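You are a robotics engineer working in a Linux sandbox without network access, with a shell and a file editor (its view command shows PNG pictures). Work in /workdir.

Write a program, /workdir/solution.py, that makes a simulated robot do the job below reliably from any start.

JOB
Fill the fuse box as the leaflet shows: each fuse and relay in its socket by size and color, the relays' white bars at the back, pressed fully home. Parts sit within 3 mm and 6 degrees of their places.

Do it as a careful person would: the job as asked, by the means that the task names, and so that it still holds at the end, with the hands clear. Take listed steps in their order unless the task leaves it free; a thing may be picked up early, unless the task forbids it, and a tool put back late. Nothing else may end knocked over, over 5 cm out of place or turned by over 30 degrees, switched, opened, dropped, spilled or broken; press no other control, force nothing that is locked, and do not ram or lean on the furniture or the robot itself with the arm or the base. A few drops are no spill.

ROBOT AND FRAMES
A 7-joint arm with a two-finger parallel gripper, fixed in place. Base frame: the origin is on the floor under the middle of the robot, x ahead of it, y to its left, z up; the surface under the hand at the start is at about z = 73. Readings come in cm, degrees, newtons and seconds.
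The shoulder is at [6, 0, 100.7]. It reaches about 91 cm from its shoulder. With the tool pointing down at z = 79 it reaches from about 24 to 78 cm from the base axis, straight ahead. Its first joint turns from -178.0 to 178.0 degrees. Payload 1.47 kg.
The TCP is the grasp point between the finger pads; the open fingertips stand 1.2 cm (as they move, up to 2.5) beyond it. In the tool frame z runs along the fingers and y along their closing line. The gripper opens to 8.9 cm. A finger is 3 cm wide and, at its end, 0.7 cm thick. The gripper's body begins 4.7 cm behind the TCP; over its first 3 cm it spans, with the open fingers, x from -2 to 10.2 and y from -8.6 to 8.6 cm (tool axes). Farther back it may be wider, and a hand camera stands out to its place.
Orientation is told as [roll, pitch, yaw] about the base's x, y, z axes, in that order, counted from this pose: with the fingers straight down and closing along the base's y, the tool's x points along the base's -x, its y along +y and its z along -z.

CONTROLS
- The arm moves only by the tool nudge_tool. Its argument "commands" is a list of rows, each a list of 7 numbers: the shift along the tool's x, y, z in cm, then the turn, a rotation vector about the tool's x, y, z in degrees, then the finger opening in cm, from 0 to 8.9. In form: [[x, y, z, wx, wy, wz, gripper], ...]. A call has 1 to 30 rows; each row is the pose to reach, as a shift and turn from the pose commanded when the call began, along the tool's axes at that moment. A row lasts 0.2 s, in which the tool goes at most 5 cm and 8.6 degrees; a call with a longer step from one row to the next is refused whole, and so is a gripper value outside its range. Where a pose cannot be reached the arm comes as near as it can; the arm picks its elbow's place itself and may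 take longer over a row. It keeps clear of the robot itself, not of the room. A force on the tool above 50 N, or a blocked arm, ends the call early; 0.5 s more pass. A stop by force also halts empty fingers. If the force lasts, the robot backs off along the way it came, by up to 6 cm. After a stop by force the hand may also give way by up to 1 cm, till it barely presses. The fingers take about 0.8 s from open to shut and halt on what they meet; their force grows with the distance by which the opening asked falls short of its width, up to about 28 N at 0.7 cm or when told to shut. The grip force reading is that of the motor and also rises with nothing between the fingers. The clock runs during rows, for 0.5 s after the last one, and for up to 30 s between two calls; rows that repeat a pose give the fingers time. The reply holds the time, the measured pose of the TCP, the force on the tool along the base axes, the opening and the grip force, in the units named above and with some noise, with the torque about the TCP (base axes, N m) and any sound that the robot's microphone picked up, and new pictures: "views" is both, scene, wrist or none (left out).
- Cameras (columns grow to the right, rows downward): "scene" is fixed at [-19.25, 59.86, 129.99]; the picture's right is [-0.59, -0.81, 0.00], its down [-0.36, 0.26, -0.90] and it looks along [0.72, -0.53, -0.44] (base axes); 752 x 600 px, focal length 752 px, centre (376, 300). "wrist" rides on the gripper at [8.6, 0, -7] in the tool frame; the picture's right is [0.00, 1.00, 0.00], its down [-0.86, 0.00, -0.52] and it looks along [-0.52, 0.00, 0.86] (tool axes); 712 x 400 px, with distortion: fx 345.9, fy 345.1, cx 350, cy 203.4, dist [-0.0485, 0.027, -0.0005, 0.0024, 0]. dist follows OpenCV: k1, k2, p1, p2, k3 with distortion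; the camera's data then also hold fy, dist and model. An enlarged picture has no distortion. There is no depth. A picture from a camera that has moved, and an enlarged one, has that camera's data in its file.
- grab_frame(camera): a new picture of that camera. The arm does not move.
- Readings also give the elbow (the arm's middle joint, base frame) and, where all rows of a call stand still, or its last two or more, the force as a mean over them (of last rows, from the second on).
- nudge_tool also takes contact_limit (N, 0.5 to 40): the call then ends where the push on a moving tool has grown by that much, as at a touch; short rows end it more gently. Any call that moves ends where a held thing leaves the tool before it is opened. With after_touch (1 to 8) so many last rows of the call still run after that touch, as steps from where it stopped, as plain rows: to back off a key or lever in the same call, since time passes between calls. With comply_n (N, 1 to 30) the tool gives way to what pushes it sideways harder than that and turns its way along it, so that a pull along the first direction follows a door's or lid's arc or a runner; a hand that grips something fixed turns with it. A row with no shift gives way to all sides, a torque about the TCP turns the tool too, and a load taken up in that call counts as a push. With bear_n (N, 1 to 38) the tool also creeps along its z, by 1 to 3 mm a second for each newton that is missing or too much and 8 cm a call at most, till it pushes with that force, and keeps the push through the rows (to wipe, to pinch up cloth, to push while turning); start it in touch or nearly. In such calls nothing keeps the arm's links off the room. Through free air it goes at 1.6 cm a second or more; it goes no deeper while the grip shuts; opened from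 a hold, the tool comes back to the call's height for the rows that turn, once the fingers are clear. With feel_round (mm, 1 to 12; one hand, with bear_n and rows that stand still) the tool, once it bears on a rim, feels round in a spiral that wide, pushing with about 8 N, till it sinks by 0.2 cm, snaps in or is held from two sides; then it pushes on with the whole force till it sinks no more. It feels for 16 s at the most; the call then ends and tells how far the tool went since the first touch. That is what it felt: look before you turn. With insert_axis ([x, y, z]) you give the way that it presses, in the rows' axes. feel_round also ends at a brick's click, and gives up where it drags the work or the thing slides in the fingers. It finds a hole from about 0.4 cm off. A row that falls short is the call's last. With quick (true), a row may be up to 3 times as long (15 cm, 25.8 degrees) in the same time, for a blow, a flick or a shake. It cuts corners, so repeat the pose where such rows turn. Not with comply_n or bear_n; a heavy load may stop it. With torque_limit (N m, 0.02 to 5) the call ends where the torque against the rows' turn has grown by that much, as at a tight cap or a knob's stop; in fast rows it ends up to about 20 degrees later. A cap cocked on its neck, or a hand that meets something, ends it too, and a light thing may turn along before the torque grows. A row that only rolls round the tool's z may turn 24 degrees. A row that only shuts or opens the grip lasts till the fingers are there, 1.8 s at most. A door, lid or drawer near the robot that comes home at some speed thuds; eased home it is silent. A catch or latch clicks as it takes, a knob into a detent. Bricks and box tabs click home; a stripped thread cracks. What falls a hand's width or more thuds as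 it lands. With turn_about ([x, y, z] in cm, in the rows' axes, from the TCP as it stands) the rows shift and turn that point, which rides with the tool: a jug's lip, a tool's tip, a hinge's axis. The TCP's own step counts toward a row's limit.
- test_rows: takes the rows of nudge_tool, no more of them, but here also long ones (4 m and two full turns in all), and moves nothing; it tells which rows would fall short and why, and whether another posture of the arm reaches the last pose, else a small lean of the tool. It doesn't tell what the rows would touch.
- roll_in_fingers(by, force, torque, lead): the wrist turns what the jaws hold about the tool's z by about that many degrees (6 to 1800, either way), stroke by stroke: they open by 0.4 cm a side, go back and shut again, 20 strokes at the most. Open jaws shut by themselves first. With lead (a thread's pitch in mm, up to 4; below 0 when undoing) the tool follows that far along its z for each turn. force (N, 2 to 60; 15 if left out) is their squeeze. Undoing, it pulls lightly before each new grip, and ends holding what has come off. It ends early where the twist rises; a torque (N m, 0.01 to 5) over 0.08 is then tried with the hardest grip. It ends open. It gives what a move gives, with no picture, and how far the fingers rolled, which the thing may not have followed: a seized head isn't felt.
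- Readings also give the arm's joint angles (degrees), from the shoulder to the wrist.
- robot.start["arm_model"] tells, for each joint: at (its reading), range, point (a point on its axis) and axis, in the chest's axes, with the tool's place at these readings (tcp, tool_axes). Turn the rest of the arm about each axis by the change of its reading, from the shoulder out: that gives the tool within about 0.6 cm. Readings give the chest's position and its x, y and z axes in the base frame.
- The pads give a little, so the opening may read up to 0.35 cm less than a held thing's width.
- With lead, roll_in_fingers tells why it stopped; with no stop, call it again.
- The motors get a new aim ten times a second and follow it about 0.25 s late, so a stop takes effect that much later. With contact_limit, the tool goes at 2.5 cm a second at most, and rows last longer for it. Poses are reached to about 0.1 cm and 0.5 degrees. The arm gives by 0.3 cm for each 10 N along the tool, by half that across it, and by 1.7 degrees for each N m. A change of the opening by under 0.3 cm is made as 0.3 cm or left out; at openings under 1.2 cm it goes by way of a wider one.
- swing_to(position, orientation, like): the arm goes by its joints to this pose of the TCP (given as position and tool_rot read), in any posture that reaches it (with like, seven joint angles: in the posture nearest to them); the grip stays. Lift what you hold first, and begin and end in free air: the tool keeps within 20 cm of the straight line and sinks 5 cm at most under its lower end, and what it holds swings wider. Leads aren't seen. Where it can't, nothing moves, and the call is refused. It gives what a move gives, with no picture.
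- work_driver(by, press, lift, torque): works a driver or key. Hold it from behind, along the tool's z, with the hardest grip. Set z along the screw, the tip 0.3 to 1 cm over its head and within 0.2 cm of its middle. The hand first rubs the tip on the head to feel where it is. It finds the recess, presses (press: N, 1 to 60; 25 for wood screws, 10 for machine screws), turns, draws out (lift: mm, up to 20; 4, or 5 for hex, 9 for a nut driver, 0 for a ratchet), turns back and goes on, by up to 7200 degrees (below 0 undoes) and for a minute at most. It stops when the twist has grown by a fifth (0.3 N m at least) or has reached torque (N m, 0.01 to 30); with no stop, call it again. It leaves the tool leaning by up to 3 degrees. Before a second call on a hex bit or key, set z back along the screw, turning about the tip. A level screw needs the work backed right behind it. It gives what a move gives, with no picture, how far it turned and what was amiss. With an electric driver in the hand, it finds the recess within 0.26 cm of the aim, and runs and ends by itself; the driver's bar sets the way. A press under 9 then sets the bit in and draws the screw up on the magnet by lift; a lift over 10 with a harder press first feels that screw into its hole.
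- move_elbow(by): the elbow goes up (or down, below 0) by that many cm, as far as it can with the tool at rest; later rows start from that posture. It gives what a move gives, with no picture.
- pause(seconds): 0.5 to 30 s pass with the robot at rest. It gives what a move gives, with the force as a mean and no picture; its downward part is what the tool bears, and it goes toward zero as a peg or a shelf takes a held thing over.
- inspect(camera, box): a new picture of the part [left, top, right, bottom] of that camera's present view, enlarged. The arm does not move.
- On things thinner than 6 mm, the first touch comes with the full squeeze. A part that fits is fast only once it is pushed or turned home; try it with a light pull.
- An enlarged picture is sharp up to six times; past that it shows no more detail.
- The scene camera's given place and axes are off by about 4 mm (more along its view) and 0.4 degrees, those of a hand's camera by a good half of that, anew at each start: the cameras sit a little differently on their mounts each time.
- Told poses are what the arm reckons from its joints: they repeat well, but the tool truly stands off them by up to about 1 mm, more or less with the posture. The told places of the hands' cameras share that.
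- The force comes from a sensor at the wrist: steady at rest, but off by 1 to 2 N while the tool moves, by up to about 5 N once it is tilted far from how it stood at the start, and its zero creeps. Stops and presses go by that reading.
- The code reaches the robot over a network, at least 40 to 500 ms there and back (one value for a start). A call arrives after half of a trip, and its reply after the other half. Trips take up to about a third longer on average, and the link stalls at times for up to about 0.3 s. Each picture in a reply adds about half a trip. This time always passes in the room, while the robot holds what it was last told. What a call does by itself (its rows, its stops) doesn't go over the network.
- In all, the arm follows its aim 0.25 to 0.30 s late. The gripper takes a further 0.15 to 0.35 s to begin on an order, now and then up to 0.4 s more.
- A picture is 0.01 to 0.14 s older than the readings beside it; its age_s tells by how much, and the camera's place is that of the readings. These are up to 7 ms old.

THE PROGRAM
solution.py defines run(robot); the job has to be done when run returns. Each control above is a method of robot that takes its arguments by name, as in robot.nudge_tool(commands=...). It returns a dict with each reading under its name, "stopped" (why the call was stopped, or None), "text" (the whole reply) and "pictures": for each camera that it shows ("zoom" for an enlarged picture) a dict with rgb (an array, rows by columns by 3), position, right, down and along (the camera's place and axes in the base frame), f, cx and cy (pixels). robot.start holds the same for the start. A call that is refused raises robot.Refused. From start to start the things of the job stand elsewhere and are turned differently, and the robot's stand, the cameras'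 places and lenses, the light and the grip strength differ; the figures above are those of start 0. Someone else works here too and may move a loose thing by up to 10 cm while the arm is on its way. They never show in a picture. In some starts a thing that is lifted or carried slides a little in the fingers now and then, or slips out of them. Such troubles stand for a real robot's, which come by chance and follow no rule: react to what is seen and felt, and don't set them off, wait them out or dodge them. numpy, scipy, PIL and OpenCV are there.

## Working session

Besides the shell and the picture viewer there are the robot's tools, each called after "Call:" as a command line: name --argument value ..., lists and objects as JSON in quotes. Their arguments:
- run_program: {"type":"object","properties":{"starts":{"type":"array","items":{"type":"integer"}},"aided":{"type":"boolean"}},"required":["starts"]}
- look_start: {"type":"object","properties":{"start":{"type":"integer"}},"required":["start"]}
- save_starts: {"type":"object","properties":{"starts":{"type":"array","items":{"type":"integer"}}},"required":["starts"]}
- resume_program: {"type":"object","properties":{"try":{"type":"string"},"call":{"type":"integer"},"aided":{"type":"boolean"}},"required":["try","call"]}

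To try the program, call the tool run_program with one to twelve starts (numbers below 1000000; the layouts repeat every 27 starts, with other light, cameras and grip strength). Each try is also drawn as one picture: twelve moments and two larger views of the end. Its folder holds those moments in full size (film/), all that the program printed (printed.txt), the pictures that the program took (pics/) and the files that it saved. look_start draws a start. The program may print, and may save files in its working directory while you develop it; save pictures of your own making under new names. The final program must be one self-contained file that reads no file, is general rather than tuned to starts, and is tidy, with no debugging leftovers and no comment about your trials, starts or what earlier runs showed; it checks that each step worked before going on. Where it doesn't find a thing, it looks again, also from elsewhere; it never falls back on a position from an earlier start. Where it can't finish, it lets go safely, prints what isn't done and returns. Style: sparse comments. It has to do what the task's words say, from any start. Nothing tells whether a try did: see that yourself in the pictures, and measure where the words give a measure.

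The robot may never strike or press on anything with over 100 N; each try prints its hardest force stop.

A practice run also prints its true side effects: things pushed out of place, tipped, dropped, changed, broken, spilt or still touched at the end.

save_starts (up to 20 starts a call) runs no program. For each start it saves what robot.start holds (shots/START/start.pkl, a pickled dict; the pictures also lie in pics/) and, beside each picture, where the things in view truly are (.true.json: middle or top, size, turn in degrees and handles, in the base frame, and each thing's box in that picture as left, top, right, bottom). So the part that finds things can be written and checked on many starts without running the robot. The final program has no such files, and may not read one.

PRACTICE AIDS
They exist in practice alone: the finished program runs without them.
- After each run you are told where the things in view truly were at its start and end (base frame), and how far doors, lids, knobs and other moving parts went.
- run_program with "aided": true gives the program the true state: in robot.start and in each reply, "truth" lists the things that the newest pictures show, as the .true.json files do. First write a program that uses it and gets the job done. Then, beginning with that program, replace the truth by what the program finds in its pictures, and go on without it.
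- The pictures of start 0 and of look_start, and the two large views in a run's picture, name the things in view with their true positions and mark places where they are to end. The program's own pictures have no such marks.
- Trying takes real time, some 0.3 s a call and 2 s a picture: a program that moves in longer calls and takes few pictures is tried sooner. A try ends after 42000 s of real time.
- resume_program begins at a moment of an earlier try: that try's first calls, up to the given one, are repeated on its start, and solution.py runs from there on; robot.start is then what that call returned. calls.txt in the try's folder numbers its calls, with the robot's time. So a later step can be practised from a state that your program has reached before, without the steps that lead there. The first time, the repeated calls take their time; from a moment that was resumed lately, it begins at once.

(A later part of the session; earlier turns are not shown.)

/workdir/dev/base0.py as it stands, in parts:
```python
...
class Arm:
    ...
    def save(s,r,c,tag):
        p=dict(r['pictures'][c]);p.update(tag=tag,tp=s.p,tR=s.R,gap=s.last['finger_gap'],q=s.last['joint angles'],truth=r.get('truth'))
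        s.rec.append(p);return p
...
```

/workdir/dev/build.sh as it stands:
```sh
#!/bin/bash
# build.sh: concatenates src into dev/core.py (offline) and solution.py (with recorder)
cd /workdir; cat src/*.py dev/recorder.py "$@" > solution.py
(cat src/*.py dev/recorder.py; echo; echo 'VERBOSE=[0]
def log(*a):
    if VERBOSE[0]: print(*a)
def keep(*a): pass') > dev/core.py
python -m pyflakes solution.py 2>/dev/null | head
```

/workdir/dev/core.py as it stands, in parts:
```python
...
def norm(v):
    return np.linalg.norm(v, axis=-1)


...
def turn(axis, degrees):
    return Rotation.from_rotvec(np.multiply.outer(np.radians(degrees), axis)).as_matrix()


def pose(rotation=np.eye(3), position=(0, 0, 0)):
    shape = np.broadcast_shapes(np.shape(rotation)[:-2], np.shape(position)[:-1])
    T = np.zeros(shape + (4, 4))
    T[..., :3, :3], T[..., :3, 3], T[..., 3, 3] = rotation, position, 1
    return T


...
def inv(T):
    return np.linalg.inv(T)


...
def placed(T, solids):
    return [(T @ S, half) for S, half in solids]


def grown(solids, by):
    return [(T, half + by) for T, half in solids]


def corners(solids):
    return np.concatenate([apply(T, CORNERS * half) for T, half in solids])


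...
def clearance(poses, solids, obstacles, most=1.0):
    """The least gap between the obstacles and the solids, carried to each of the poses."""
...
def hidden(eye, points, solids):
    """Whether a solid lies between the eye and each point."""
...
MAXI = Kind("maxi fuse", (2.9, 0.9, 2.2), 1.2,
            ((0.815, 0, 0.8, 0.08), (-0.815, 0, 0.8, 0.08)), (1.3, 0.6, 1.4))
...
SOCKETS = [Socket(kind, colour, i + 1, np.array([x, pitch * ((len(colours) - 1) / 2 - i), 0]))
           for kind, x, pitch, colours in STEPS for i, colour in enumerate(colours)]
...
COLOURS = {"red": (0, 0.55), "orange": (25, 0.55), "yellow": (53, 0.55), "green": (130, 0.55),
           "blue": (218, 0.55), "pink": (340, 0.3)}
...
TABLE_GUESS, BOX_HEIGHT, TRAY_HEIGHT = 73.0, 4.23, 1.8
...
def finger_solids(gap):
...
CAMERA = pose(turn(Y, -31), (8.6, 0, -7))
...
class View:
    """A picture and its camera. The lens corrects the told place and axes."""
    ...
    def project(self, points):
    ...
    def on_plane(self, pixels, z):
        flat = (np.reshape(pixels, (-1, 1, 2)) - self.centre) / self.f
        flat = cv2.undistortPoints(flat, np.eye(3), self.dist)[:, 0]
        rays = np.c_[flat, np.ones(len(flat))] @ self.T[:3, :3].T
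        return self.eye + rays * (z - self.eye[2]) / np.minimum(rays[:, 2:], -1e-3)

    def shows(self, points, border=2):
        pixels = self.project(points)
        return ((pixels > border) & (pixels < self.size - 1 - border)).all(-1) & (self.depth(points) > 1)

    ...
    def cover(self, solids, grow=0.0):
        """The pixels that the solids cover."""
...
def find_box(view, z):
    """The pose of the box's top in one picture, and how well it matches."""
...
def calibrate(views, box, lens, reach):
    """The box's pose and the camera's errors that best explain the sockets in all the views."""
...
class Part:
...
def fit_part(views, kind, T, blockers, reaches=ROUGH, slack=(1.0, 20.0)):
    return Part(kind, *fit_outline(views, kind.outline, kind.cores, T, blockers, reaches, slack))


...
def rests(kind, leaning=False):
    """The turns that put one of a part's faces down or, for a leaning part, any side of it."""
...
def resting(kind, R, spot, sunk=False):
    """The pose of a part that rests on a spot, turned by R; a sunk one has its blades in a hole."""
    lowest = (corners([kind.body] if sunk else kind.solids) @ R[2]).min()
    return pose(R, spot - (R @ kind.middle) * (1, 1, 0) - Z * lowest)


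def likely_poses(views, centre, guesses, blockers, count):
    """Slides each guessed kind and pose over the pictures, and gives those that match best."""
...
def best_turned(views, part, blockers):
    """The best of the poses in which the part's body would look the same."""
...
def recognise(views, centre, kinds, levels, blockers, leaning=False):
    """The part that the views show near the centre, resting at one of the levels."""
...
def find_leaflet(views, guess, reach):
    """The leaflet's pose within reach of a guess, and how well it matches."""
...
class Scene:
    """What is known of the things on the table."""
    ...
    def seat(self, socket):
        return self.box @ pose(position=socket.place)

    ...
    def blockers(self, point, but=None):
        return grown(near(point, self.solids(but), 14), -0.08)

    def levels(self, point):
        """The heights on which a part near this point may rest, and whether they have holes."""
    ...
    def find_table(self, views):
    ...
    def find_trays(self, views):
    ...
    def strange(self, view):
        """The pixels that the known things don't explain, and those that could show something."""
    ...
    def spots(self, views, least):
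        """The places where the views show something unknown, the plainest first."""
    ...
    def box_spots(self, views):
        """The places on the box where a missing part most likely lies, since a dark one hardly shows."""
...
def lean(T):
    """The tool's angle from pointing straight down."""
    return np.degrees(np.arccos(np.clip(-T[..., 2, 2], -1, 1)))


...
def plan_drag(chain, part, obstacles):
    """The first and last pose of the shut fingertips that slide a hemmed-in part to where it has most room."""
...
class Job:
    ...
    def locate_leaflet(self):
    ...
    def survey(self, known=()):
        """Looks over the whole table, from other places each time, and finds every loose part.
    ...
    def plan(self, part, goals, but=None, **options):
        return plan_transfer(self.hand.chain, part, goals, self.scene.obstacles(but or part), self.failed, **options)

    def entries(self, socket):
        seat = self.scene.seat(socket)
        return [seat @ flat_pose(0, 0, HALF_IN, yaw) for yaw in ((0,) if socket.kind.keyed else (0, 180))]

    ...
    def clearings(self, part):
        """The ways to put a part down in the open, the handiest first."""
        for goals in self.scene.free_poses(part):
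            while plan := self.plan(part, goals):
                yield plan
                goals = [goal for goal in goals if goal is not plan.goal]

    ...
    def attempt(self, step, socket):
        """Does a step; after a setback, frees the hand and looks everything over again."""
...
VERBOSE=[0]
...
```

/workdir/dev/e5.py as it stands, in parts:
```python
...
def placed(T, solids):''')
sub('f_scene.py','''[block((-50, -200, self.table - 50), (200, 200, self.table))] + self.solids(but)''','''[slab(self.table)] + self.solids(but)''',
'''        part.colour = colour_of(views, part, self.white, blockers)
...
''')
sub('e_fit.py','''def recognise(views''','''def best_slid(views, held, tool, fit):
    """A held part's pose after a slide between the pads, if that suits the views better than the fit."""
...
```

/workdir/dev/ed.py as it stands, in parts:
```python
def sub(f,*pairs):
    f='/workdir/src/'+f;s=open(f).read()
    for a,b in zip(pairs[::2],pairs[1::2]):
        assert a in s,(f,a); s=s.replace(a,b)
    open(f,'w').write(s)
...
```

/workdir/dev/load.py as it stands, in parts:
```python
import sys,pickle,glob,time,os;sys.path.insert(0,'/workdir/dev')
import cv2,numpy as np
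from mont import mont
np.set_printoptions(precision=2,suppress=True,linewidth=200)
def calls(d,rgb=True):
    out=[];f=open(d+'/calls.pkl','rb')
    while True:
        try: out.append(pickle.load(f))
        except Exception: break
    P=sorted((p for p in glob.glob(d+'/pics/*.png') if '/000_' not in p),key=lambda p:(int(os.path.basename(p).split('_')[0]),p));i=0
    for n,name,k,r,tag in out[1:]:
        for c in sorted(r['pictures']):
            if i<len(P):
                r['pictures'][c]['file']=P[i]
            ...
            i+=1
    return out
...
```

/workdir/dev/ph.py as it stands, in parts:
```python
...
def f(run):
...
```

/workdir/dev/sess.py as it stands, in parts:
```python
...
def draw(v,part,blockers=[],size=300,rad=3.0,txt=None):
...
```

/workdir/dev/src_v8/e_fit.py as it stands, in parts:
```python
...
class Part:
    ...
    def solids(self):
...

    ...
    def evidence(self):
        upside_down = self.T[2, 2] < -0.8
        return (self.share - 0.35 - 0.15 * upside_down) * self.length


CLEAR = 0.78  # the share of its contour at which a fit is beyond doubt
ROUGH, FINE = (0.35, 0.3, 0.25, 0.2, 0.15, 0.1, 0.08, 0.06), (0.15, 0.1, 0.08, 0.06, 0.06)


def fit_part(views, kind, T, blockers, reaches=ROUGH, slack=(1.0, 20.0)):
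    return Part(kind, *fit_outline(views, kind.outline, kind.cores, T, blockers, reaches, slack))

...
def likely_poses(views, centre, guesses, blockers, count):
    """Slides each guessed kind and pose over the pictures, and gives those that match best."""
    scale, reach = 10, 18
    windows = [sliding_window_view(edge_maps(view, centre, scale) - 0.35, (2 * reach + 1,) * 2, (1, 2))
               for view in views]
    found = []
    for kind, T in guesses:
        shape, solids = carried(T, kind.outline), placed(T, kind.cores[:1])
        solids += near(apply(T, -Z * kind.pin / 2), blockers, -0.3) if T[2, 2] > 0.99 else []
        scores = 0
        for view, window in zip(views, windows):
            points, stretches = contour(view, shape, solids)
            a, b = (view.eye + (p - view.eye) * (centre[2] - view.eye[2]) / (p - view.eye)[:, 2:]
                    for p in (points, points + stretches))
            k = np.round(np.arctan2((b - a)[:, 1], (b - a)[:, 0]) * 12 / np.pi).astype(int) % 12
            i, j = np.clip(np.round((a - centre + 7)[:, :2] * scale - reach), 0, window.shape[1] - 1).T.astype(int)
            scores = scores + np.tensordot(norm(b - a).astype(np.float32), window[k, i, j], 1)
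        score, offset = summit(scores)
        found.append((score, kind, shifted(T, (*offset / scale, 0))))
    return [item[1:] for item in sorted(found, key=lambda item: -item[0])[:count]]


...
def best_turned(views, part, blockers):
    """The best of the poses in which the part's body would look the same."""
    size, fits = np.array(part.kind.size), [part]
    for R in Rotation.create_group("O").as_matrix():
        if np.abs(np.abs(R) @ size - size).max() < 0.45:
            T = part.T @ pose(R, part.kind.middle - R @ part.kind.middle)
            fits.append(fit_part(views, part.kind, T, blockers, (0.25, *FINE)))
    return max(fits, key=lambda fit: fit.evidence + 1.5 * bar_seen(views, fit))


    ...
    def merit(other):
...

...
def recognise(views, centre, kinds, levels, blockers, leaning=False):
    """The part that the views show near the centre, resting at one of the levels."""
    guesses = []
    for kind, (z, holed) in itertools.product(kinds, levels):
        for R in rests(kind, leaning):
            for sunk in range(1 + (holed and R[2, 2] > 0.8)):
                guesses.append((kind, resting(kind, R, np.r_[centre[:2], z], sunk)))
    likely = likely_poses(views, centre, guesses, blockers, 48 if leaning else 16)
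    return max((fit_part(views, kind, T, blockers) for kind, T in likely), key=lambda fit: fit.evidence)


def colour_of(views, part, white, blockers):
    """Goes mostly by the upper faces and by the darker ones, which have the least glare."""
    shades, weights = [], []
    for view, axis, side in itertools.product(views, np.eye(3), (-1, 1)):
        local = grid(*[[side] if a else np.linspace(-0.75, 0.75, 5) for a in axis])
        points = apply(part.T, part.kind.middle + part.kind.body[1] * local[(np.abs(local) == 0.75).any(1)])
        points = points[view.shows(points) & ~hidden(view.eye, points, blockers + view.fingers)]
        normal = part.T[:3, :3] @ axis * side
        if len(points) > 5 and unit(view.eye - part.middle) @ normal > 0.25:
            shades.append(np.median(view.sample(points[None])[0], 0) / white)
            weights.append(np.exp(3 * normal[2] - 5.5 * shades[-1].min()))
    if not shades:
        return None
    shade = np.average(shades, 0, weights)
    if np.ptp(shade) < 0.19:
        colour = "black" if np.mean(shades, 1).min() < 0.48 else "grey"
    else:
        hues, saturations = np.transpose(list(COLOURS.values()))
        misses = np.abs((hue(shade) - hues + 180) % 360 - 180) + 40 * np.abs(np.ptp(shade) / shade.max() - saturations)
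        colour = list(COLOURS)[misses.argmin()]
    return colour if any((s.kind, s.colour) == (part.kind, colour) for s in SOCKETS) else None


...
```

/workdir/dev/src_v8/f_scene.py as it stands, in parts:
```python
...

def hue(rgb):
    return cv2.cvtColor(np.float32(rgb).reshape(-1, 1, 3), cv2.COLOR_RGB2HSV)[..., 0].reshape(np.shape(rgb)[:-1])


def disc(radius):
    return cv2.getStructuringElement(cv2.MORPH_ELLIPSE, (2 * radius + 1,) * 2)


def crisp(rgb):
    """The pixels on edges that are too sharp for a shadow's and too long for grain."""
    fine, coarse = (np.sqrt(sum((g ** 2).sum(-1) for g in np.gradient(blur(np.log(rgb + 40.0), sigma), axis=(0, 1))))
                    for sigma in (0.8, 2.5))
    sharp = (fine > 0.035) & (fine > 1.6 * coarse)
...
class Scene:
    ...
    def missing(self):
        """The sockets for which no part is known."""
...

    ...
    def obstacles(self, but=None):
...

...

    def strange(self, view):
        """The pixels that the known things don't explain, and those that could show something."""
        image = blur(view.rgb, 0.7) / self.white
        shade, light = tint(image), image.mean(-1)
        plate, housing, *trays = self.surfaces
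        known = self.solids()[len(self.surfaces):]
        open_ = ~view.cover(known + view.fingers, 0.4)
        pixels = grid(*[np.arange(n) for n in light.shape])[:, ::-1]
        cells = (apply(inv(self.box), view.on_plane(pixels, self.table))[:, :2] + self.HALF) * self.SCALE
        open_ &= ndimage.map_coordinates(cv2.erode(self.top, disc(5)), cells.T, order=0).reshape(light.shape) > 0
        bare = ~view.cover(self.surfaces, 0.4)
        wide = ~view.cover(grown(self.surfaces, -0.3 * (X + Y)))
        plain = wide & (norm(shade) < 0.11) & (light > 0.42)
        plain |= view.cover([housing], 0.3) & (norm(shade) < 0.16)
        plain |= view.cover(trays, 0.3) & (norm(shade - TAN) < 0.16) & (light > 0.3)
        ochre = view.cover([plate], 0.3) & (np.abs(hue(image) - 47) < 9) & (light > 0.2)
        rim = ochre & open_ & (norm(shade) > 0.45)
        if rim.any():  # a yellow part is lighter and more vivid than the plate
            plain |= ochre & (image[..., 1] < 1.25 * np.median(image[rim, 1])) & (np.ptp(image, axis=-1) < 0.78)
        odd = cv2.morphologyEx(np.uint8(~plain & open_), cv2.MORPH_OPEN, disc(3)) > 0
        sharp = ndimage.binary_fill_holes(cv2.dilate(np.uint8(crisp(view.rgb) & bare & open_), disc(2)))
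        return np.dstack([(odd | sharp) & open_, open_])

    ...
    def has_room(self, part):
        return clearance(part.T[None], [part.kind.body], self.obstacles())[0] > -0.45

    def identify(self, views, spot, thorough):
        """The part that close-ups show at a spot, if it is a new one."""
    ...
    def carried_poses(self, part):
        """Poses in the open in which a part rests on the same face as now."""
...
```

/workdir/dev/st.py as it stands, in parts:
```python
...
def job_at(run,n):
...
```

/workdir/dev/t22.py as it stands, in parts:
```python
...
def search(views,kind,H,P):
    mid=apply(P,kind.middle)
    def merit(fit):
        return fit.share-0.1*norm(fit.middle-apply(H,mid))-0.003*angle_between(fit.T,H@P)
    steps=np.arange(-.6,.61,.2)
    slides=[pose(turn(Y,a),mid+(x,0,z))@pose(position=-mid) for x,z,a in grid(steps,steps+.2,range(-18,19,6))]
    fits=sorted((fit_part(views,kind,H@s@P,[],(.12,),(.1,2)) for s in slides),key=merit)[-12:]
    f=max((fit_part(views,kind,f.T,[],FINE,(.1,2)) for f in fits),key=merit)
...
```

```bash
cd /workdir/dev; cat mk226.py x226.py; cat > off.py <<'E'
# offline scene for a final-build run
from st import *
import json
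num=lambda p:int(os.path.basename(p).split('_')[0])
def V(p,lens=np.zeros(6),wr=None):
    t=json.load(open(p[:-3]+'json'));t['rgb']=np.ascontiguousarray(cv2.imread(p)[...,::-1]);t['n']=num(p)
    v=View(t,lens)
    if 'wrist' in p: v.fingers=placed(View(t).T@inv(CAMERA@pose(turn(Z,90))),finger_solids(0))
    return v
def pics(run,what='*'): return sorted(glob.glob(f'/workdir/runs/{run}/pics/*_{what}.png'),key=num)
def base(run):
    P=pics(run,'wrist');W=[V(p) for p in P[:16]]
    box=max((find_box(w,77.23) for w in W[1:5]),key=lambda s:s[0])[1]
    cal=[w for w in W if norm(w.eye-box[:3,3])<28.5][:6];lens=np.zeros(6)
    for reach in (0.8,0.3): box,lens=calibrate(cal,box,lens,reach)
    W=[V(p,lens) for p in P[:24]]
    sc=Scene(box);sc.leaflet=find_leaflet(W[4:6],box@pose(position=(22,0,-BOX_HEIGHT)),(14,35,35))[1]
    sc.leaflet=find_leaflet(W[12:],sc.leaflet,(1.5,1.5,3))[1]
    sc.find_table(W[12:]);sc.find_trays(W[12:])
    return sc,lens
E
cat > v1.py <<'E'
from off import *
run='044_start243';sc,lens=base(run);print(sc.box[:3,3],lens,sc.leaflet[:3,3],len(sc.trays))
tgt=np.array([52.5,-0.6,78.9])
for p in pics(run,'zoom'):
    if num(p)>1480:
        t=json.load(open(p[:-3]+'json'));t['rgb']=np.zeros((400,712,3));im=cv2.imread(p);t['rgb']=im;v=View(t,lens)
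        c=v.on_plane([v.size/2],78.5)[0]
        if norm(c-tgt)<3.5: print(num(p),c)
print([num(p) for p in pics(run,'wrist') if 1480<num(p)<2300])
pickle.dump((sc.box,sc.leaflet,sc.trays,sc.top,sc.white,lens),open('s243.pkl','wb'))
E
python v1.py; sed -n 1470,1490p ../runs/044_start243/calls.txt; grep -n CAMERA ../src/*.py
```

```text
from st import *
import json
d='/workdir/runs/037_start226'
def V(p,lens=np.zeros(6)):
    t=json.load(open(p[:-3]+'json'));t['rgb']=np.ascontiguousarray(cv2.imread(p)[...,::-1])
    v=View(t,lens);v.fingers=grown(placed(v.T@inv(CAMERA@pose(turn(Z,90))),finger_solids(0)),0.15);return v
P=sorted(glob.glob(d+'/pics/*_wrist.png'),key=lambda p:int(os.path.basename(p).split('_')[0]))
W=[V(p) for p in P[:24]]
box=max((find_box(w,77.23) for w in W[1:5]),key=lambda s:s[0])[1]
cal=[w for w in W if norm(w.eye-box[:3,3])<28.5][:6];lens=np.zeros(6)
for reach in (0.8,0.3): box,lens=calibrate(cal,box,lens,reach)
open('x226.py','w').write(f'''
def _work3(self):
    self.hand.lens = np.array({lens.tolist()}); self.hand.scene = self.scene = s = Scene(np.array({box.tolist()}))
    s.filled = {{o: Part(o.kind, s.seat(o), 1, 1, o.colour) for o in SOCKETS[:12]}}
    self.locate_leaflet(); self.survey()
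    for _ in range(4):
        if SOCKETS[12] not in s.filled: self.attempt(self.fill, SOCKETS[12])
Job.work = _work3
''')

def _work3(self):
    self.hand.lens = np.array([0.017167433627632244, -0.2502239992366587, -0.773460423934937, 0.030767067141220076, 0.11014539152367936, 0.21564021731639152]); self.hand.scene = self.scene = s = Scene(np.array([[0.9999998043511152, 0.0006255379535109663, 0.0, 64.50774289797394], [-0.0006255379535109663, 0.9999998043511152, 0.0, -4.9644214807963225], [0.0, 0.0, 1.0, 77.2384724101178], [0.0, 0.0, 0.0, 1.0]]))
    s.filled = {o: Part(o.kind, s.seat(o), 1, 1, o.colour) for o in SOCKETS[:12]}
    self.locate_leaflet(); self.survey()
    for _ in range(4):
        if SOCKETS[12] not in s.filled: self.attempt(self.fill, SOCKETS[12])
Job.work = _work3
[59.49 -0.05 77.22] [ 0.3  -0.18  0.05 -0.21  0.17 -0.14] [77.77  8.6  72.99] 2
3778 [54.43 -1.31 78.5 ]
[1488, 1493, 1500, 1504, 1508, 1511, 1514, 1517, 1521, 1524, 1527, 1538, 1547, 1550, 1580, 1584, 1587, 1859, 1863, 1867, 1870, 1874, 1877, 1880, 1883, 1886, 1889, 1892, 1895, 1904, 1915, 1951, 1954, 1958, 2196, 2200, 2206, 2210, 2214, 2220, 2223, 2226, 2230, 2233, 2236, 2239, 2249, 2260]
1470 2463.0 s swing_to
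1471 2464.7 s swing_to
1472 2465.8 s swing_to
1473 2466.9 s pause
1474 2467.1 s grab_frame
1475 2469.6 s swing_to
1476 2470.7 s pause
1477 2470.8 s grab_frame
1478 2484.4 s swing_to
1479 2485.9 s swing_to
1480 2487.1 s pause
1481 2487.2 s inspect
1482 2489.1 s swing_to
1483 2490.8 s swing_to
1484 2491.9 s pause
1485 2492.1 s inspect
1486 2494.3 s swing_to
1487 2497.0 s swing_to
1488 2498.1 s swing_to
1489 2499.4 s pause
1490 2499.5 s inspect
../src/c_arm.py:110:CAMERA = pose(turn(Y, -31), (8.6, 0, -7))
../src/c_arm.py:112:              block((-1.2, -1.3, -2.5), (1.2, 1.3, 0.1), CAMERA), block((-7.5, -0.5, -2), (0, 0.5, -1), CAMERA),
```

```bash
cd /workdir/dev; cat > v2.py <<'E'
from off import *
run='044_start243'
box,leaf,trays,top,white,lens=pickle.load(open('s243.pkl','rb'))
sc=Scene(box,leaf);sc.trays,sc.top,sc.white=trays,top,white
sc.filled={o:Part(o.kind,sc.seat(o),1,1,o.colour) for o in SOCKETS[:18]}
W={num(p):p for p in pics(run,'wrist')}
S1=[V(W[n],lens) for n in W if 1499<n<1551];B1=[V(W[n],lens) for n in (1580,1584,1587)]
tgt=np.array([52.5,-0.6,78.9])
if __name__=='__main__':
    VERBOSE[0]=1
    print(np.array(sc.spots(S1,0.04)))
    i=np.unravel_index(norm((sc.raster-tgt)[...,:2]).argmin(),sc.odd.shape);print(sc.odd[i[0]-4:i[0]+5,i[1]-4:i[1]+5])
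    t=time.time();print(sc.box_spots(B1),time.time()-t)
    t=time.time();f=recognise(B1,tgt,[MAXI],sc.levels(tgt),sc.blockers(tgt),True);print(f.middle,f.T[2],f.share,f.length,f.evidence,time.time()-t)
    ims=[]
    for v in B1+S1:
        if v.shows(tgt):
            im=v.rgb.copy();s=sc.strange(v);im[s[...,0]]=(255,0,255);im[~s[...,1]]//=2
            c=v.project(tgt).astype(int);im=cv2.copyMakeBorder(im,80,80,80,80,0)[c[1]:c[1]+160,c[0]:c[0]+160];ims.append(cv2.resize(im,None,fx=2,fy=2))
    save(ims,5)
E
python v2.py
```

```text
[[ 52.73 -15.04  73.79]
 [ 72.77  26.94  73.79]
 [ 87.27  32.92  73.79]
 [ 49.96 -37.79  73.79]
 [ 63.76  16.45  73.79]
 [ 56.26  16.45  73.79]
 [ 63.45 -40.8   73.79]
 [ 67.02  26.94  73.79]
 [ 85.98 -12.83  73.79]
 [ 50.48 -10.54  77.99]
 [ 67.01  20.44  73.79]
 [ 49.97 -24.54  73.79]
 [ 49.47 -21.54  73.79]
 [ 67.21 -31.81  73.79]
 [ 67.02  32.69  73.79]
 [ 53.03  37.21  75.59]
 [ 26.49  -1.52  73.79]
 [ 49.75  11.21  73.79]
 [ 53.02  30.46  75.59]
 [ 49.78  37.21  73.79]]
[[0. 0. 0. 0. 0. 0. 0. 0. 0.]
 [0. 0. 0. 0. 0. 0. 0. 0. 0.]
 [0. 0. 0. 0. 0. 0. 0. 0. 0.]
 [0. 0. 0. 0. 0. 0. 0. 0. 0.]
 [0. 0. 0. 0. 0. 0. 0. 0. 0.]
 [0. 0. 0. 0. 0. 0. 0. 0. 0.]
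 [0. 0. 0. 0. 0. 0. 0. 0. 0.]
 [0. 0. 0. 0. 0. 0. 0. 0. 0.]
 [0. 0. 0. 0. 0. 0. 0. 0. 0.]]
  box spot [53.49 -8.86 78.34] 0.47 31
  box spot [61.07  1.42 79.44] 0.38 31
[array([53.49, -8.86, 78.34]), array([61.07,  1.42, 79.44])] 39.43278169631958
[53.41 -2.19 78.23] [-0.01  0.44  0.9  77.24] 0.6297422686259565 19.823171480745014 5.545378961384972 3.674165964126587
```

View /workdir/v/a.jpg

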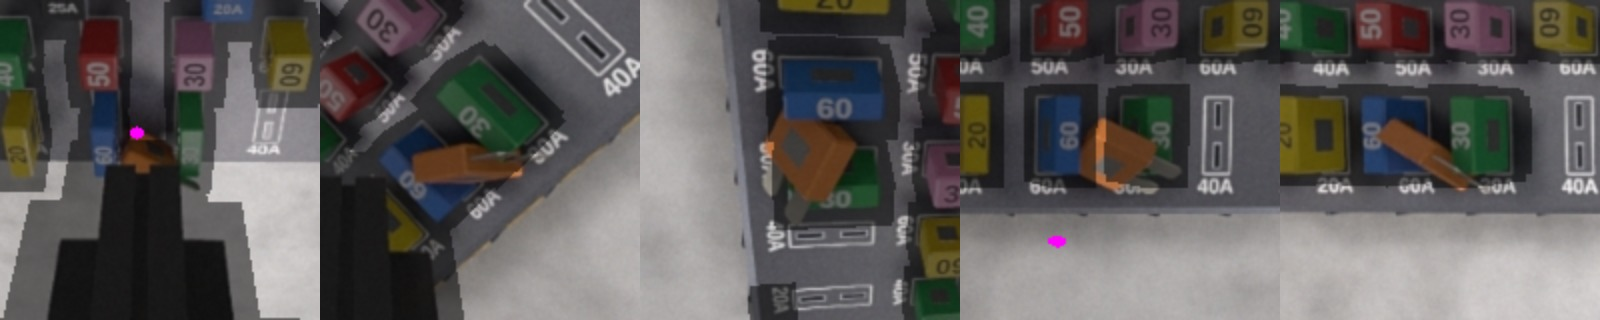

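```bash
cd /workdir/dev; cat ed.py; cat > mkcore.sh <<'E'
#!/bin/bash
cd /workdir; (cat src/*.py dev/recorder.py; echo; echo 'VERBOSE=[0]
def log(*a):
    if VERBOSE[0]: print(*a)
def keep(*a): pass') > dev/core.py
E
chmod +x mkcore.sh; nproc; free -g | head -2; df -h /workdir | tail -1; ls ../runs | awk -F_ '{print $1}' | uniq -c | tr '\n' ' '; grep -l "CHAOS drop" ../runs/*/log.txt
```

```text
def sub(f,*pairs):
    f='/workdir/src/'+f;s=open(f).read()
    for a,b in zip(pairs[::2],pairs[1::2]):
        assert a in s,(f,a); s=s.replace(a,b)
    open(f,'w').write(s)
def cut(f,a,b,new):
    f='/workdir/src/'+f;s=open(f).read();i=s.index(a);j=s.index(b,i) if b else len(s);open(f,'w').write(s[:i]+new+s[j:])
2
               total        used        free      shared  buff/cache   available
Mem:               3           0           3           0           0           3
/dev/vda        252G   13G   69G  16% /
      1 002       1 004       1 005       1 006       1 007       1 008       1 009       2 010      12 011       2 012       2 013       4 014       6 015       6 016       6 017       1 018       1 019       1 020       1 021       1 022       1 023       1 024       8 025       7 026      12 027       5 028       1 029       1 030       8 031       1 032       1 033       8 034       8 035       8 036       9 037       2 038       1 039       1 040       1 041       1 042       9 043       9 044 ../runs/015_start10/log.txt
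../runs/015_start12/log.txt
../runs/015_start13/log.txt
../runs/015_start14/log.txt
../runs/015_start8/log.txt
../runs/015_start9/log.txt
../runs/016_start15/log.txt
../runs/016_start17/log.txt
../runs/016_start20/log.txt
../runs/016_start21/log.txt
../runs/016_start22/log.txt
../runs/016_start23/log.txt
```

```bash
cd /workdir/dev; cat > p1.py <<'E'
from ed import *
sub('f_scene.py',
'''    def strange(self, view):''',
'''    def strays(self, view, image):
        """The pixels among the seated parts that show the colour of a missing one."""
        def covered(parts):
            return view.cover([part.solids[0] for part in parts], 0.4)

        misses, found = colour_misses(image), np.zeros(image.shape[:2], bool)
        for i, colour in enumerate(COLOURS):
            if any(socket.colour == colour for socket in self.missing()):
                found |= (misses.argmin(-1) == i) & ~covered(p for p in self.filled.values() if p.colour == colour)
        return found & (np.ptp(image, axis=-1) > 0.19) & covered(self.filled.values())

    def strange(self, view):''',
'''        open_ = ~view.cover(known + view.fingers, 0.4)
''','''        open_ = ~view.cover(known + view.fingers, 0.4) | self.strays(view, image)
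''',
'''def hue(rgb):
    return cv2.cvtColor(np.float32(rgb).reshape(-1, 1, 3), cv2.COLOR_RGB2HSV)[..., 0].reshape(np.shape(rgb)[:-1])


''','')
sub('e_fit.py',
'''def colour_of(views''',
'''def hue(rgb):
    return cv2.cvtColor(np.float32(rgb).reshape(-1, 1, 3), cv2.COLOR_RGB2HSV)[..., 0].reshape(np.shape(rgb)[:-1])


def colour_misses(rgb):
    """How far a shade is from each of the colours."""
    hues, saturations = np.transpose(list(COLOURS.values()))
    saturation = np.ptp(rgb, axis=-1, keepdims=True) / (rgb.max(-1, keepdims=True) + 1e-6)
    return np.abs((hue(rgb)[..., None] - hues + 180) % 360 - 180) + 40 * np.abs(saturation - saturations)


def colour_of(views''',
'''        hues, saturations = np.transpose(list(COLOURS.values()))
        misses = np.abs((hue(shade) - hues + 180) % 360 - 180) + 40 * np.abs(np.ptp(shade) / shade.max() - saturations)
        colour = list(COLOURS)[misses.argmin()]
''','''        colour = list(COLOURS)[colour_misses(shade).argmin()]
''')
E
python p1.py; ./mkcore.sh; sed -i 's/^    t=time.time();print(sc.box_spots.*$//' v2.py; python v2.py
```

```text
[[ 52.73 -15.04  73.79]
 [ 52.74  -0.29  77.99]
 [ 72.77  26.94  73.79]
 [ 87.27  32.92  73.79]
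 [ 49.96 -37.79  73.79]
 [ 63.76  16.45  73.79]
 [ 56.26  16.45  73.79]
 [ 63.45 -40.8   73.79]
 [ 67.02  26.94  73.79]
 [ 85.98 -12.83  73.79]
 [ 50.48 -10.54  77.99]
 [ 67.01  20.44  73.79]
 [ 49.97 -24.54  73.79]
 [ 49.47 -21.54  73.79]
 [ 67.21 -31.81  73.79]
 [ 67.02  32.69  73.79]
 [ 53.03  37.21  75.59]
 [ 26.49  -1.52  73.79]
 [ 49.75  11.21  73.79]
 [ 53.02  30.46  75.59]
 [ 49.78  37.21  73.79]]
[[0.28 0.32 0.36 0.39 0.4  0.39 0.37 0.34 0.29]
 [0.35 0.41 0.45 0.48 0.49 0.48 0.46 0.43 0.38]
 [0.43 0.49 0.53 0.56 0.58 0.57 0.55 0.52 0.47]
 [0.49 0.55 0.6  0.63 0.65 0.64 0.62 0.59 0.55]
 [0.53 0.6  0.64 0.68 0.69 0.69 0.68 0.65 0.61]
 [0.54 0.61 0.66 0.69 0.71 0.71 0.7  0.68 0.65]
 [0.53 0.59 0.64 0.67 0.69 0.7  0.69 0.68 0.66]
 [0.48 0.54 0.59 0.63 0.65 0.65 0.65 0.64 0.63]
 [0.41 0.47 0.52 0.55 0.57 0.58 0.58 0.58 0.57]]
[53.41 -2.19 78.23] [-0.01  0.44  0.9  77.24] 0.6297422686259565 19.823171480745014 5.545378961384972 3.7958686351776123
```

View /workdir/v/a.jpg

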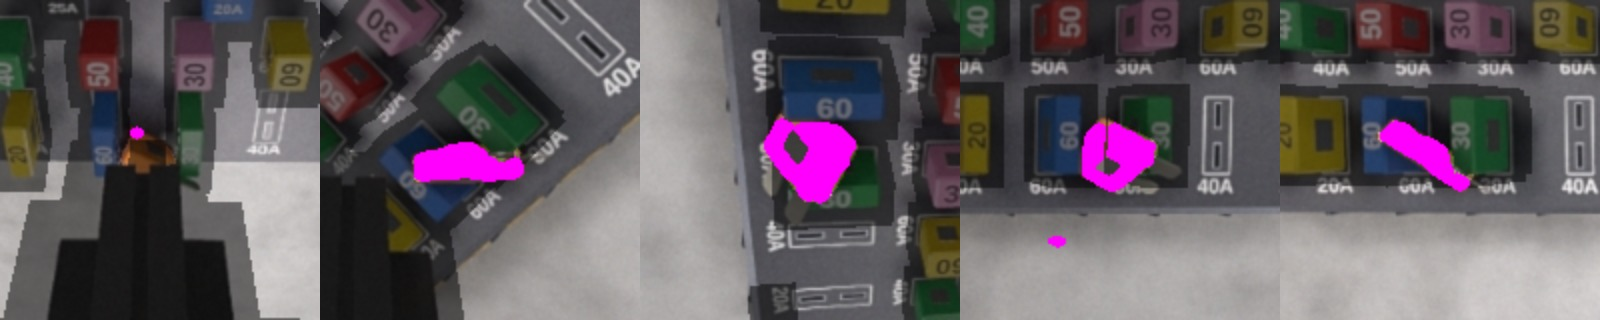

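```bash
cd /workdir/dev; cat > v3.py <<'E'
from v2 import *
spot=np.array([52.74,-0.29,77.99])
ALL=[V(p,lens) for n,p in W.items() if n>1499];ALL=[v for v in ALL if v.shows(tgt,20) and not hidden(v.eye,tgt[None],grown(v.fingers,1))[0]]
print(len(ALL));ALL=ALL[:10]
bl=sc.blockers(spot)
print(sc.levels(spot))
lv=[(box[2,3]+h,False) for h in (0,0.7)]
guesses=[(MAXI,resting(MAXI,R,np.r_[spot[:2],z])) for z,_ in lv for R in rests(MAXI,True)]
L=likely_poses(ALL,spot,guesses,bl,60)
F=[fit_part(ALL,k,T,bl) for k,T in L]
for (k,T),f in list(zip(L,F))[:30]: print(Part(k,T).middle,clearance(T[None],[k.body],bl).round(2),f.middle,f.T[2,:3],round(f.share,2),round(f.evidence,1),clearance(f.T[None],[k.body],bl).round(2))
f=max(F,key=lambda f:f.evidence);f=best_turned(ALL,f,bl);print(f.middle,f.share,f.T,corners(f.solids)[:,2].min())
np.save('T243.npy',f.T)
ims=[]
for v in ALL:
    im=draw(v,MAXI,f.T,(0,255,255));c=v.project(tgt).astype(int);im=cv2.copyMakeBorder(im,80,80,80,80,0)[c[1]:c[1]+160,c[0]:c[0]+160];ims.append(cv2.resize(im,None,fx=2,fy=2))
save(ims,5)
E
python v3.py
```

```text
41
[(np.float64(79.41759921079044), False), (np.float64(77.18759921079044), True)]
[52.77 -0.13 79.  ] [-0.03] [52.73 -0.11 78.93] [-0.89  0.39 -0.23] 0.49 18.5 [0.09]
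[52.84 -0.08 78.74] [-0.03] [52.78 -0.14 78.86] [-0.91  0.37 -0.17] 0.52 20.9 [0.03]
[52.87 -0.24 79.09] [-0.52] [52.89 -0.26 79.07] [-0.72  0.28 -0.63] 0.4 6.4 [-0.58]
[52.72 -0.2  79.04] [-0.09] [52.74 -0.26 78.99] [0.88 0.3  0.37] 0.35 -0.0 [-0.22]
[52.82  0.14 79.36] [-0.41] [52.74  0.09 79.11] [-0.85  0.53 -0.06] 0.48 16.3 [-0.25]
[52.73 -0.   78.92] [0.04] [52.73 -0.07 78.91] [-0.84  0.47 -0.27] 0.42 8.4 [0.05]
[52.59 -0.01 78.92] [0.05] [52.64 -0.01 78.99] [-0.83  0.51 -0.24] 0.37 3.3 [0.02]
[53.52  1.51 78.37] [-1.] [53.52  1.5  78.3 ] [0.   1.   0.04] 0.43 9.7 [-1.35]
[52.71 -0.48 79.46] [-0.36] [52.74 -0.43 79.4 ] [-0.31  0.44  0.84] 0.45 11.7 [-0.43]
[53.04 -0.14 79.44] [0.04] [53.02 -0.17 79.45] [-0.94  0.33  0.1 ] 0.35 0.4 [-0.06]
[52.65 -0.19 78.92] [-0.08] [52.68 -0.17 78.96] [0.86 0.44 0.26] 0.58 21.8 [-0.02]
[52.73 -0.21 79.1 ] [-0.43] [52.75 -0.26 79.23] [0.04 0.53 0.85] 0.41 6.0 [-0.45]
[53.52  1.51 78.69] [-1.23] [53.5   1.51 78.54] [0.02 0.96 0.28] 0.41 7.2 [-1.38]
[52.64 -0.17 79.09] [-0.04] [52.66 -0.14 79.13] [-0.81  0.34 -0.47] 0.39 5.6 [0.03]
[52.69 -0.21 78.66] [-0.29] [52.72 -0.08 78.89] [-0.89  0.44 -0.13] 0.71 45.5 [0.06]
[53.48 -2.09 78.93] [-1.18] [53.43 -2.12 78.89] [-0.    0.78 -0.63] 0.4 6.1 [-1.13]
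[52.82 -0.29 79.  ] [-0.37] [52.85 -0.3  78.99] [-0.89  0.31 -0.32] 0.38 3.0 [-0.37]
[52.96 -0.41 79.49] [-0.66] [52.92 -0.36 79.42] [0.75 0.33 0.57] 0.34 -0.6 [-0.64]
[53.49  1.51 78.23] [-1.38] [53.47  1.53 78.27] [ 0.01  0.8  -0.6 ] 0.46 14.1 [-1.4]
[53.06 -0.73 80.19] [-0.12] [53.01 -0.75 80.23] [-0.72  0.31  0.62] 0.41 6.6 [-0.1]
[53.53  1.51 78.69] [-1.23] [53.5   1.5  78.62] [-0.01  0.94 -0.33] 0.44 12.2 [-1.31]
[52.92 -0.64 79.79] [-0.65] [52.9  -0.66 79.67] [-0.73  0.31 -0.61] 0.34 -1.2 [-0.67]
[53.53  1.51 79.07] [-0.79] [53.47  1.55 78.97] [-0.03  0.59 -0.81] 0.34 -21.6 [-0.89]
[52.85 -0.09 78.74] [-0.02] [52.85 -0.07 78.87] [ 0.94  0.35 -0.05] 0.36 1.1 [-0.09]
[53.52  1.51 78.39] [-1.54] [53.5   1.49 78.28] [-0.23  0.94  0.26] 0.34 -1.2 [-1.47]
[52.79 -0.59 79.71] [-0.43] [52.77 -0.57 79.61] [-0.47  0.25  0.84] 0.39 4.6 [-0.44]
[52.64 -0.08 78.66] [-0.04] [52.73 -0.11 78.87] [-0.84  0.54 -0.06] 0.37 2.9 [0.]
[53.21 -0.05 79.7 ] [0.02] [53.15 -0.12 79.67] [-0.91  0.31 -0.26] 0.35 -0.3 [-0.01]
[52.85 -0.32 79.04] [-0.4] [52.81 -0.29 78.95] [0.9  0.32 0.3 ] 0.41 6.0 [-0.31]
[52.74 -0.26 79.1 ] [-0.47] [52.72 -0.31 79.11] [0.05 0.56 0.82] 0.36 1.2 [-0.55]
[52.73 -0.08 78.9 ] 0.7201092488454789 [[ 0.45  0.78  0.44 52.24]
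 [-0.09 -0.45  0.89 -1.06]
 [ 0.89 -0.44 -0.14 79.04]
 [ 0.    0.    0.    1.  ]] 77.26048909901102
```

```bash
cd /workdir/dev; cat > p2.py <<'E'
from ed import *
sub('e_fit.py',
'''    return [item[1:] for item in sorted(found, key=lambda item: -item[0])[:count]]
''','''    found = (Part(*item[1:]) for item in sorted(found, key=lambda item: -item[0]))
    return itertools.islice((part for part in found if part.overlap(blockers) < 0.7), count)
''',
'''        return (self.share - 0.35 - 0.15 * upside_down) * self.length
''','''        return (self.share - 0.35 - 0.15 * upside_down) * self.length

    def overlap(self, solids):
        return -clearance(self.T[None], [self.kind.body], solids)[0]

    def turned(self, R):
        """Its pose after a turn about its middle, told in its own axes."""
        return self.T @ pose(R, self.kind.middle - R @ self.kind.middle)
''',
'''            T = part.T @ pose(R, part.kind.middle - R @ part.kind.middle)
            fits.append(fit_part(views, part.kind, T, blockers, (0.25, *FINE)))
''','''            fits.append(fit_part(views, part.kind, part.turned(R), blockers, (0.25, *FINE)))
''',
'''    guesses = []
    for kind, (z, holed)''','''    def merit(fit):
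        return fit.evidence - 100 * (fit.overlap(blockers) > 0.4)

    guesses = []
    for kind, (z, holed)''',
'''    return max((fit_part(views, kind, T, blockers) for kind, T in likely), key=lambda fit: fit.evidence)
''','''    fits = [fit_part(views, part.kind, part.T, blockers) for part in likely]
    for angle in (10, 7, 4) * leaning:
        fits = sorted(fits, key=merit)[-4:]
        fits += [fit_part(views, fit.kind, fit.turned(turn(axis, angle)), blockers)
                 for fit in fits for axis in (X, Y, Z, -X, -Y, -Z)]
    return max(fits, key=merit, default=Part(*guesses[0]))
''')
sub('f_scene.py','''        return clearance(part.T[None], [part.kind.body], self.obstacles())[0] > -0.45''','''        return part.overlap(self.obstacles()) < 0.45''')
E
python p2.py; ./mkcore.sh; cat > v4.py <<'E'
from v2 import *
VERBOSE[0]=1
spot=np.array([52.74,-0.29,77.99])
t=time.time();p=sc.identify(B1[1:]+[v for v in S1 if v.shows(tgt)],spot,True);print(time.time()-t)
part=Part(MAXI,np.load('T243.npy'),1,1,'orange');sc.parts=[part]
J=job_at('031_start168',0);J.scene=J.hand.scene=sc;J.failed=[]
so=SOCKETS[18]
def show(pl): print(pl and (round(pl.cost,1),pl.axis,pl.skew,pl.opening,lean(part.T@pl.grasp).round(),lean(pl.goal@pl.grasp).round()))
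show(J.plan(part,J.entries(so)))
for pl in itertools.islice(J.clearings(part),3): show(pl)
show(J.plan(part,sc.carried_poses(part),skews=range(-45,46,15)))
a,b=plan_drag(J.hand.chain,part,sc.obstacles(part));print(a,b)
E
python v4.py; cat drop.py | head -60
```

```text
  seen [52.74 -0.29 77.99] 4 orange maxi fuse [52.73 -0.08 78.88] [-0.89  0.44 -0.13] 0.72 52 0.47 0.53 0.72
24.974979400634766
None
(np.float64(7.0), np.int64(1), 0, np.float64(1.5), np.float64(30.0), np.float64(25.0))
(np.float64(7.0), np.int64(1), 0, np.float64(1.5), np.float64(30.0), np.float64(25.0))
(np.float64(7.0), np.int64(1), 0, np.float64(1.5), np.float64(30.0), np.float64(25.0))
(np.float64(7.0), np.int64(1), 0, np.float64(1.5), np.float64(30.0), np.float64(25.0))
[[ 1.   -0.   -0.   52.73]
 [-0.   -1.    0.   -0.08]
 [-0.    0.   -1.   82.96]
 [ 0.    0.    0.    1.  ]] [[ 0.87  0.5  -0.   51.23]
 [ 0.5  -0.87 -0.   -0.08]
 [-0.    0.   -1.   82.96]
 [ 0.    0.    0.    1.  ]]
from st import *
import collections
seed,N=int(sys.argv[1]),int(sys.argv[2]);only=list(map(int,sys.argv[3:]))
J=job_at('035_start199',0);sc=J.scene;sc.parts=[];J.failed=[]
class Done(Exception): pass
def pick(plan): raise Done(plan)
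J.pick=pick
def case(i):
    r=np.random.default_rng(i)
    while True:
        k=r.integers(3,20);s=SOCKETS[k]
        sc.filled={o:Part(o.kind,sc.seat(o),1,1,o.colour) for o in SOCKETS[:k]};sc.parts=[]
        R=turn(Z,r.uniform(0,360))@[turn(X,90),turn(X,-90),turn(Y,90),turn(Y,-90),turn(X,180)][r.choice(5,p={MAXI:(.48,.48,.01,.01,.02),LARGE:(.2,)*5}.get(s.kind,(.33,.33,.13,.13,.08)))]
        xy=s.place[:2]+r.normal(0,4,2) if i<1000 else r.uniform((-5,-9),(7,9))
        if abs(xy[0])>8.8 or abs(xy[1])>10.8: continue
        p=Part(s.kind,resting(s.kind,R,apply(sc.box,(*xy,0))),1,1,s.colour)
        g=clearance(p.T[None],s.kind.solids,[q.solids[0] for q in sc.filled.values()])[0]
        if 0<g<0.8: return s,p,r
def drag(part):
    global n
    n+=1;t=time.time()
    tool,slide=plan_drag(J.hand.chain,part,sc.obstacles(part))
    T=shifted(part.T,slide) if np.ndim(slide)==1 else slide@inv(tool)@part.T
    if only: print('  drag',(apply(T,part.kind.middle)-part.middle)[:2],angle_between(T,part.T).round(),'lean',lean(tool).round(),'%.1fs'%(time.time()-t))
    m=apply(T,part.kind.middle);R=turn(Z,r.normal(0,3));T=pose(R,m-R@m+r.normal(0,0.06,3)*(1,1,0))@T
    walls=[q.solids[0] for q in sc.filled.values()]
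    tw=Rotation.from_matrix(T[:3,:3]@part.T[:3,:3].T).as_rotvec(degrees=True)[2];m0=part.middle;d=apply(T,part.kind.middle)-m0;T0=part.T
    for f in np.linspace(0,1,41):
        R=turn(Z,tw*f);U=pose(R,m0-R@m0+d*f)@T0
        if clearance(U[None],part.kind.solids,walls)[0]<-0.1: break
        part.T=U
    if (np.abs(apply(inv(sc.box),part.middle)[:2])>(9.1,10.9)).any(): raise Done('fell')
J.drag=drag
out=collections.Counter()
for i in only or range(seed,seed+N):
    s,p,r=case(i);sc.parts=[p];n=0;res='stuck';t=time.time();m=apply(inv(sc.box),p.middle)
    try:
        while n<8: J.lay_ready(p,s)
    except Done as d: res='fell' if d.args[0]=='fell' else 'ok'
    except Trouble as e: res='noroom'
    out[res,n]+=1
    if res!='ok' or n>1: print(i,s,m,p.T[2,:3],res,n,'%.0fs'%(time.time()-t),flush=True)
print(sorted(out.items()))
```

```bash
cd /workdir/dev; python - <<'E'
import pickle
box,leaf,trays,top,white,lens=pickle.load(open('s243.pkl','rb'))
open('x243.py','w').write(f'''
def _work3(self):
    self.hand.lens = np.array({lens.tolist()}); self.hand.scene = self.scene = s = Scene(np.array({box.tolist()}))
    s.filled = {{o: Part(o.kind, s.seat(o), 1, 1, o.colour) for o in SOCKETS[:18]}}
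    self.locate_leaflet(); self.survey()
    for o in SOCKETS[18:]:
        self.failed = []
        for _ in range(3):
            if o not in s.filled: self.attempt(self.fill, o)
Job.work = _work3
''')
E
sed -n 1408,1416p ../runs/044_start243/calls.txt; ./build.sh dev/x243.py
```

```text
1408 2378.3 s nudge_tool
1409 2381.0 s swing_to
1410 2382.1 s nudge_tool
1411 2383.7 s swing_to
1412 2385.0 s swing_to
1413 2386.4 s swing_to
1414 2387.9 s swing_to
1415 2389.2 s pause
1416 2389.4 s grab_frame
```

Call:
resume_program --try "044_start243" --call 1415 --aided true

```text
start 243: the program ran to its end; ended at 3243 s after 509 calls; force stops 0; side effects: none; picture: runs/045_start243/film.png
truly, at the start (base frame, cm): black large relay middle [48.9, -42.5, 74.4], turned 113.0 degrees; grey large relay middle [58.5, -34.3, 75.5], turned 90.0 degrees; grey large relay middle [58.5, 28.5, 75.5], turned 180.0 degrees; black large relay middle [64.1, 22.7, 75.5], turned 180.0 degrees; blue small relay middle [71.8, -21.5, 73.8], turned -83.0 degrees; black small relay middle [41.8, 31.8, 73.8], turned -17.0 degrees; blue small relay middle [79.3, -37.1, 73.8], turned 56.0 degrees; black small relay middle [64.1, 28.5, 75.5], turned 90.0 degrees; pink cartridge fuse middle [78.6, -25.1, 73.6], turned 94.0 degrees; green cartridge fuse middle [68.4, 40.5, 73.6], turned 155.0 degrees; red cartridge fuse middle [55.1, 45.6, 73.6], turned 69.0 degrees; pink cartridge fuse middle [63.6, 42.2, 73.6], turned 50.0 degrees; yellow cartridge fuse middle [39.0, 4.9, 73.6], turned 91.0 degrees; green cartridge fuse middle [62.6, 15.7, 73.6], turned -74.0 degrees; orange maxi fuse middle [48.3, -30.7, 73.4], turned 165.0 degrees; yellow maxi fuse middle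 [58.5, -22.7, 75.3], turned -90.0 degrees
truly, at the end (base frame, cm): grey large relay middle [65.7, -2.6, 78.0], turned -180.0 degrees; grey large relay middle [65.7, 2.6, 78.0], turned -180.0 degrees; black large relay middle [65.7, 7.8, 78.0], turned -179.0 degrees; blue small relay middle [61.5, -2.6, 78.0], turned -180.0 degrees; black small relay middle [61.5, -7.8, 78.0], turned -179.0 degrees; blue small relay middle [61.5, 7.8, 78.0], turned 180.0 degrees; black small relay middle [61.5, 2.6, 78.0], turned 179.0 degrees; pink cartridge fuse middle [57.7, -1.7, 77.8], turned -179.0 degrees; green cartridge fuse middle [57.7, 5.1, 77.8], turned 180.0 degrees; red cartridge fuse middle [57.7, 1.7, 77.8], turned 180.0 degrees; pink cartridge fuse middle [57.7, 8.5, 77.8], turned 0.0 degrees; yellow cartridge fuse middle [56.7, -15.1, 73.8], turned -171.0 degrees; green cartridge fuse middle [58.6, -8.5, 78.2], turned -179.0 degrees; orange maxi fuse middle [60.8, -15.3, 73.4], turned 90.0 degrees; yellow maxi fuse middle [53.5, 5.1, 77.7], turned 180.0 degrees; blue maxi fuse middle [53.5, 1.7, 77.7], turned 180.0 degrees
maxi fuse 5 (orange): the fingers did not close on the part
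maxi fuse 5 (orange): the hand met something on its way down
maxi fuse 5 (orange): the hand met something on its way down
maxi fuse 6 (yellow): the part slipped out of the fingers
Not done: maxi fuse 5 (orange)
```

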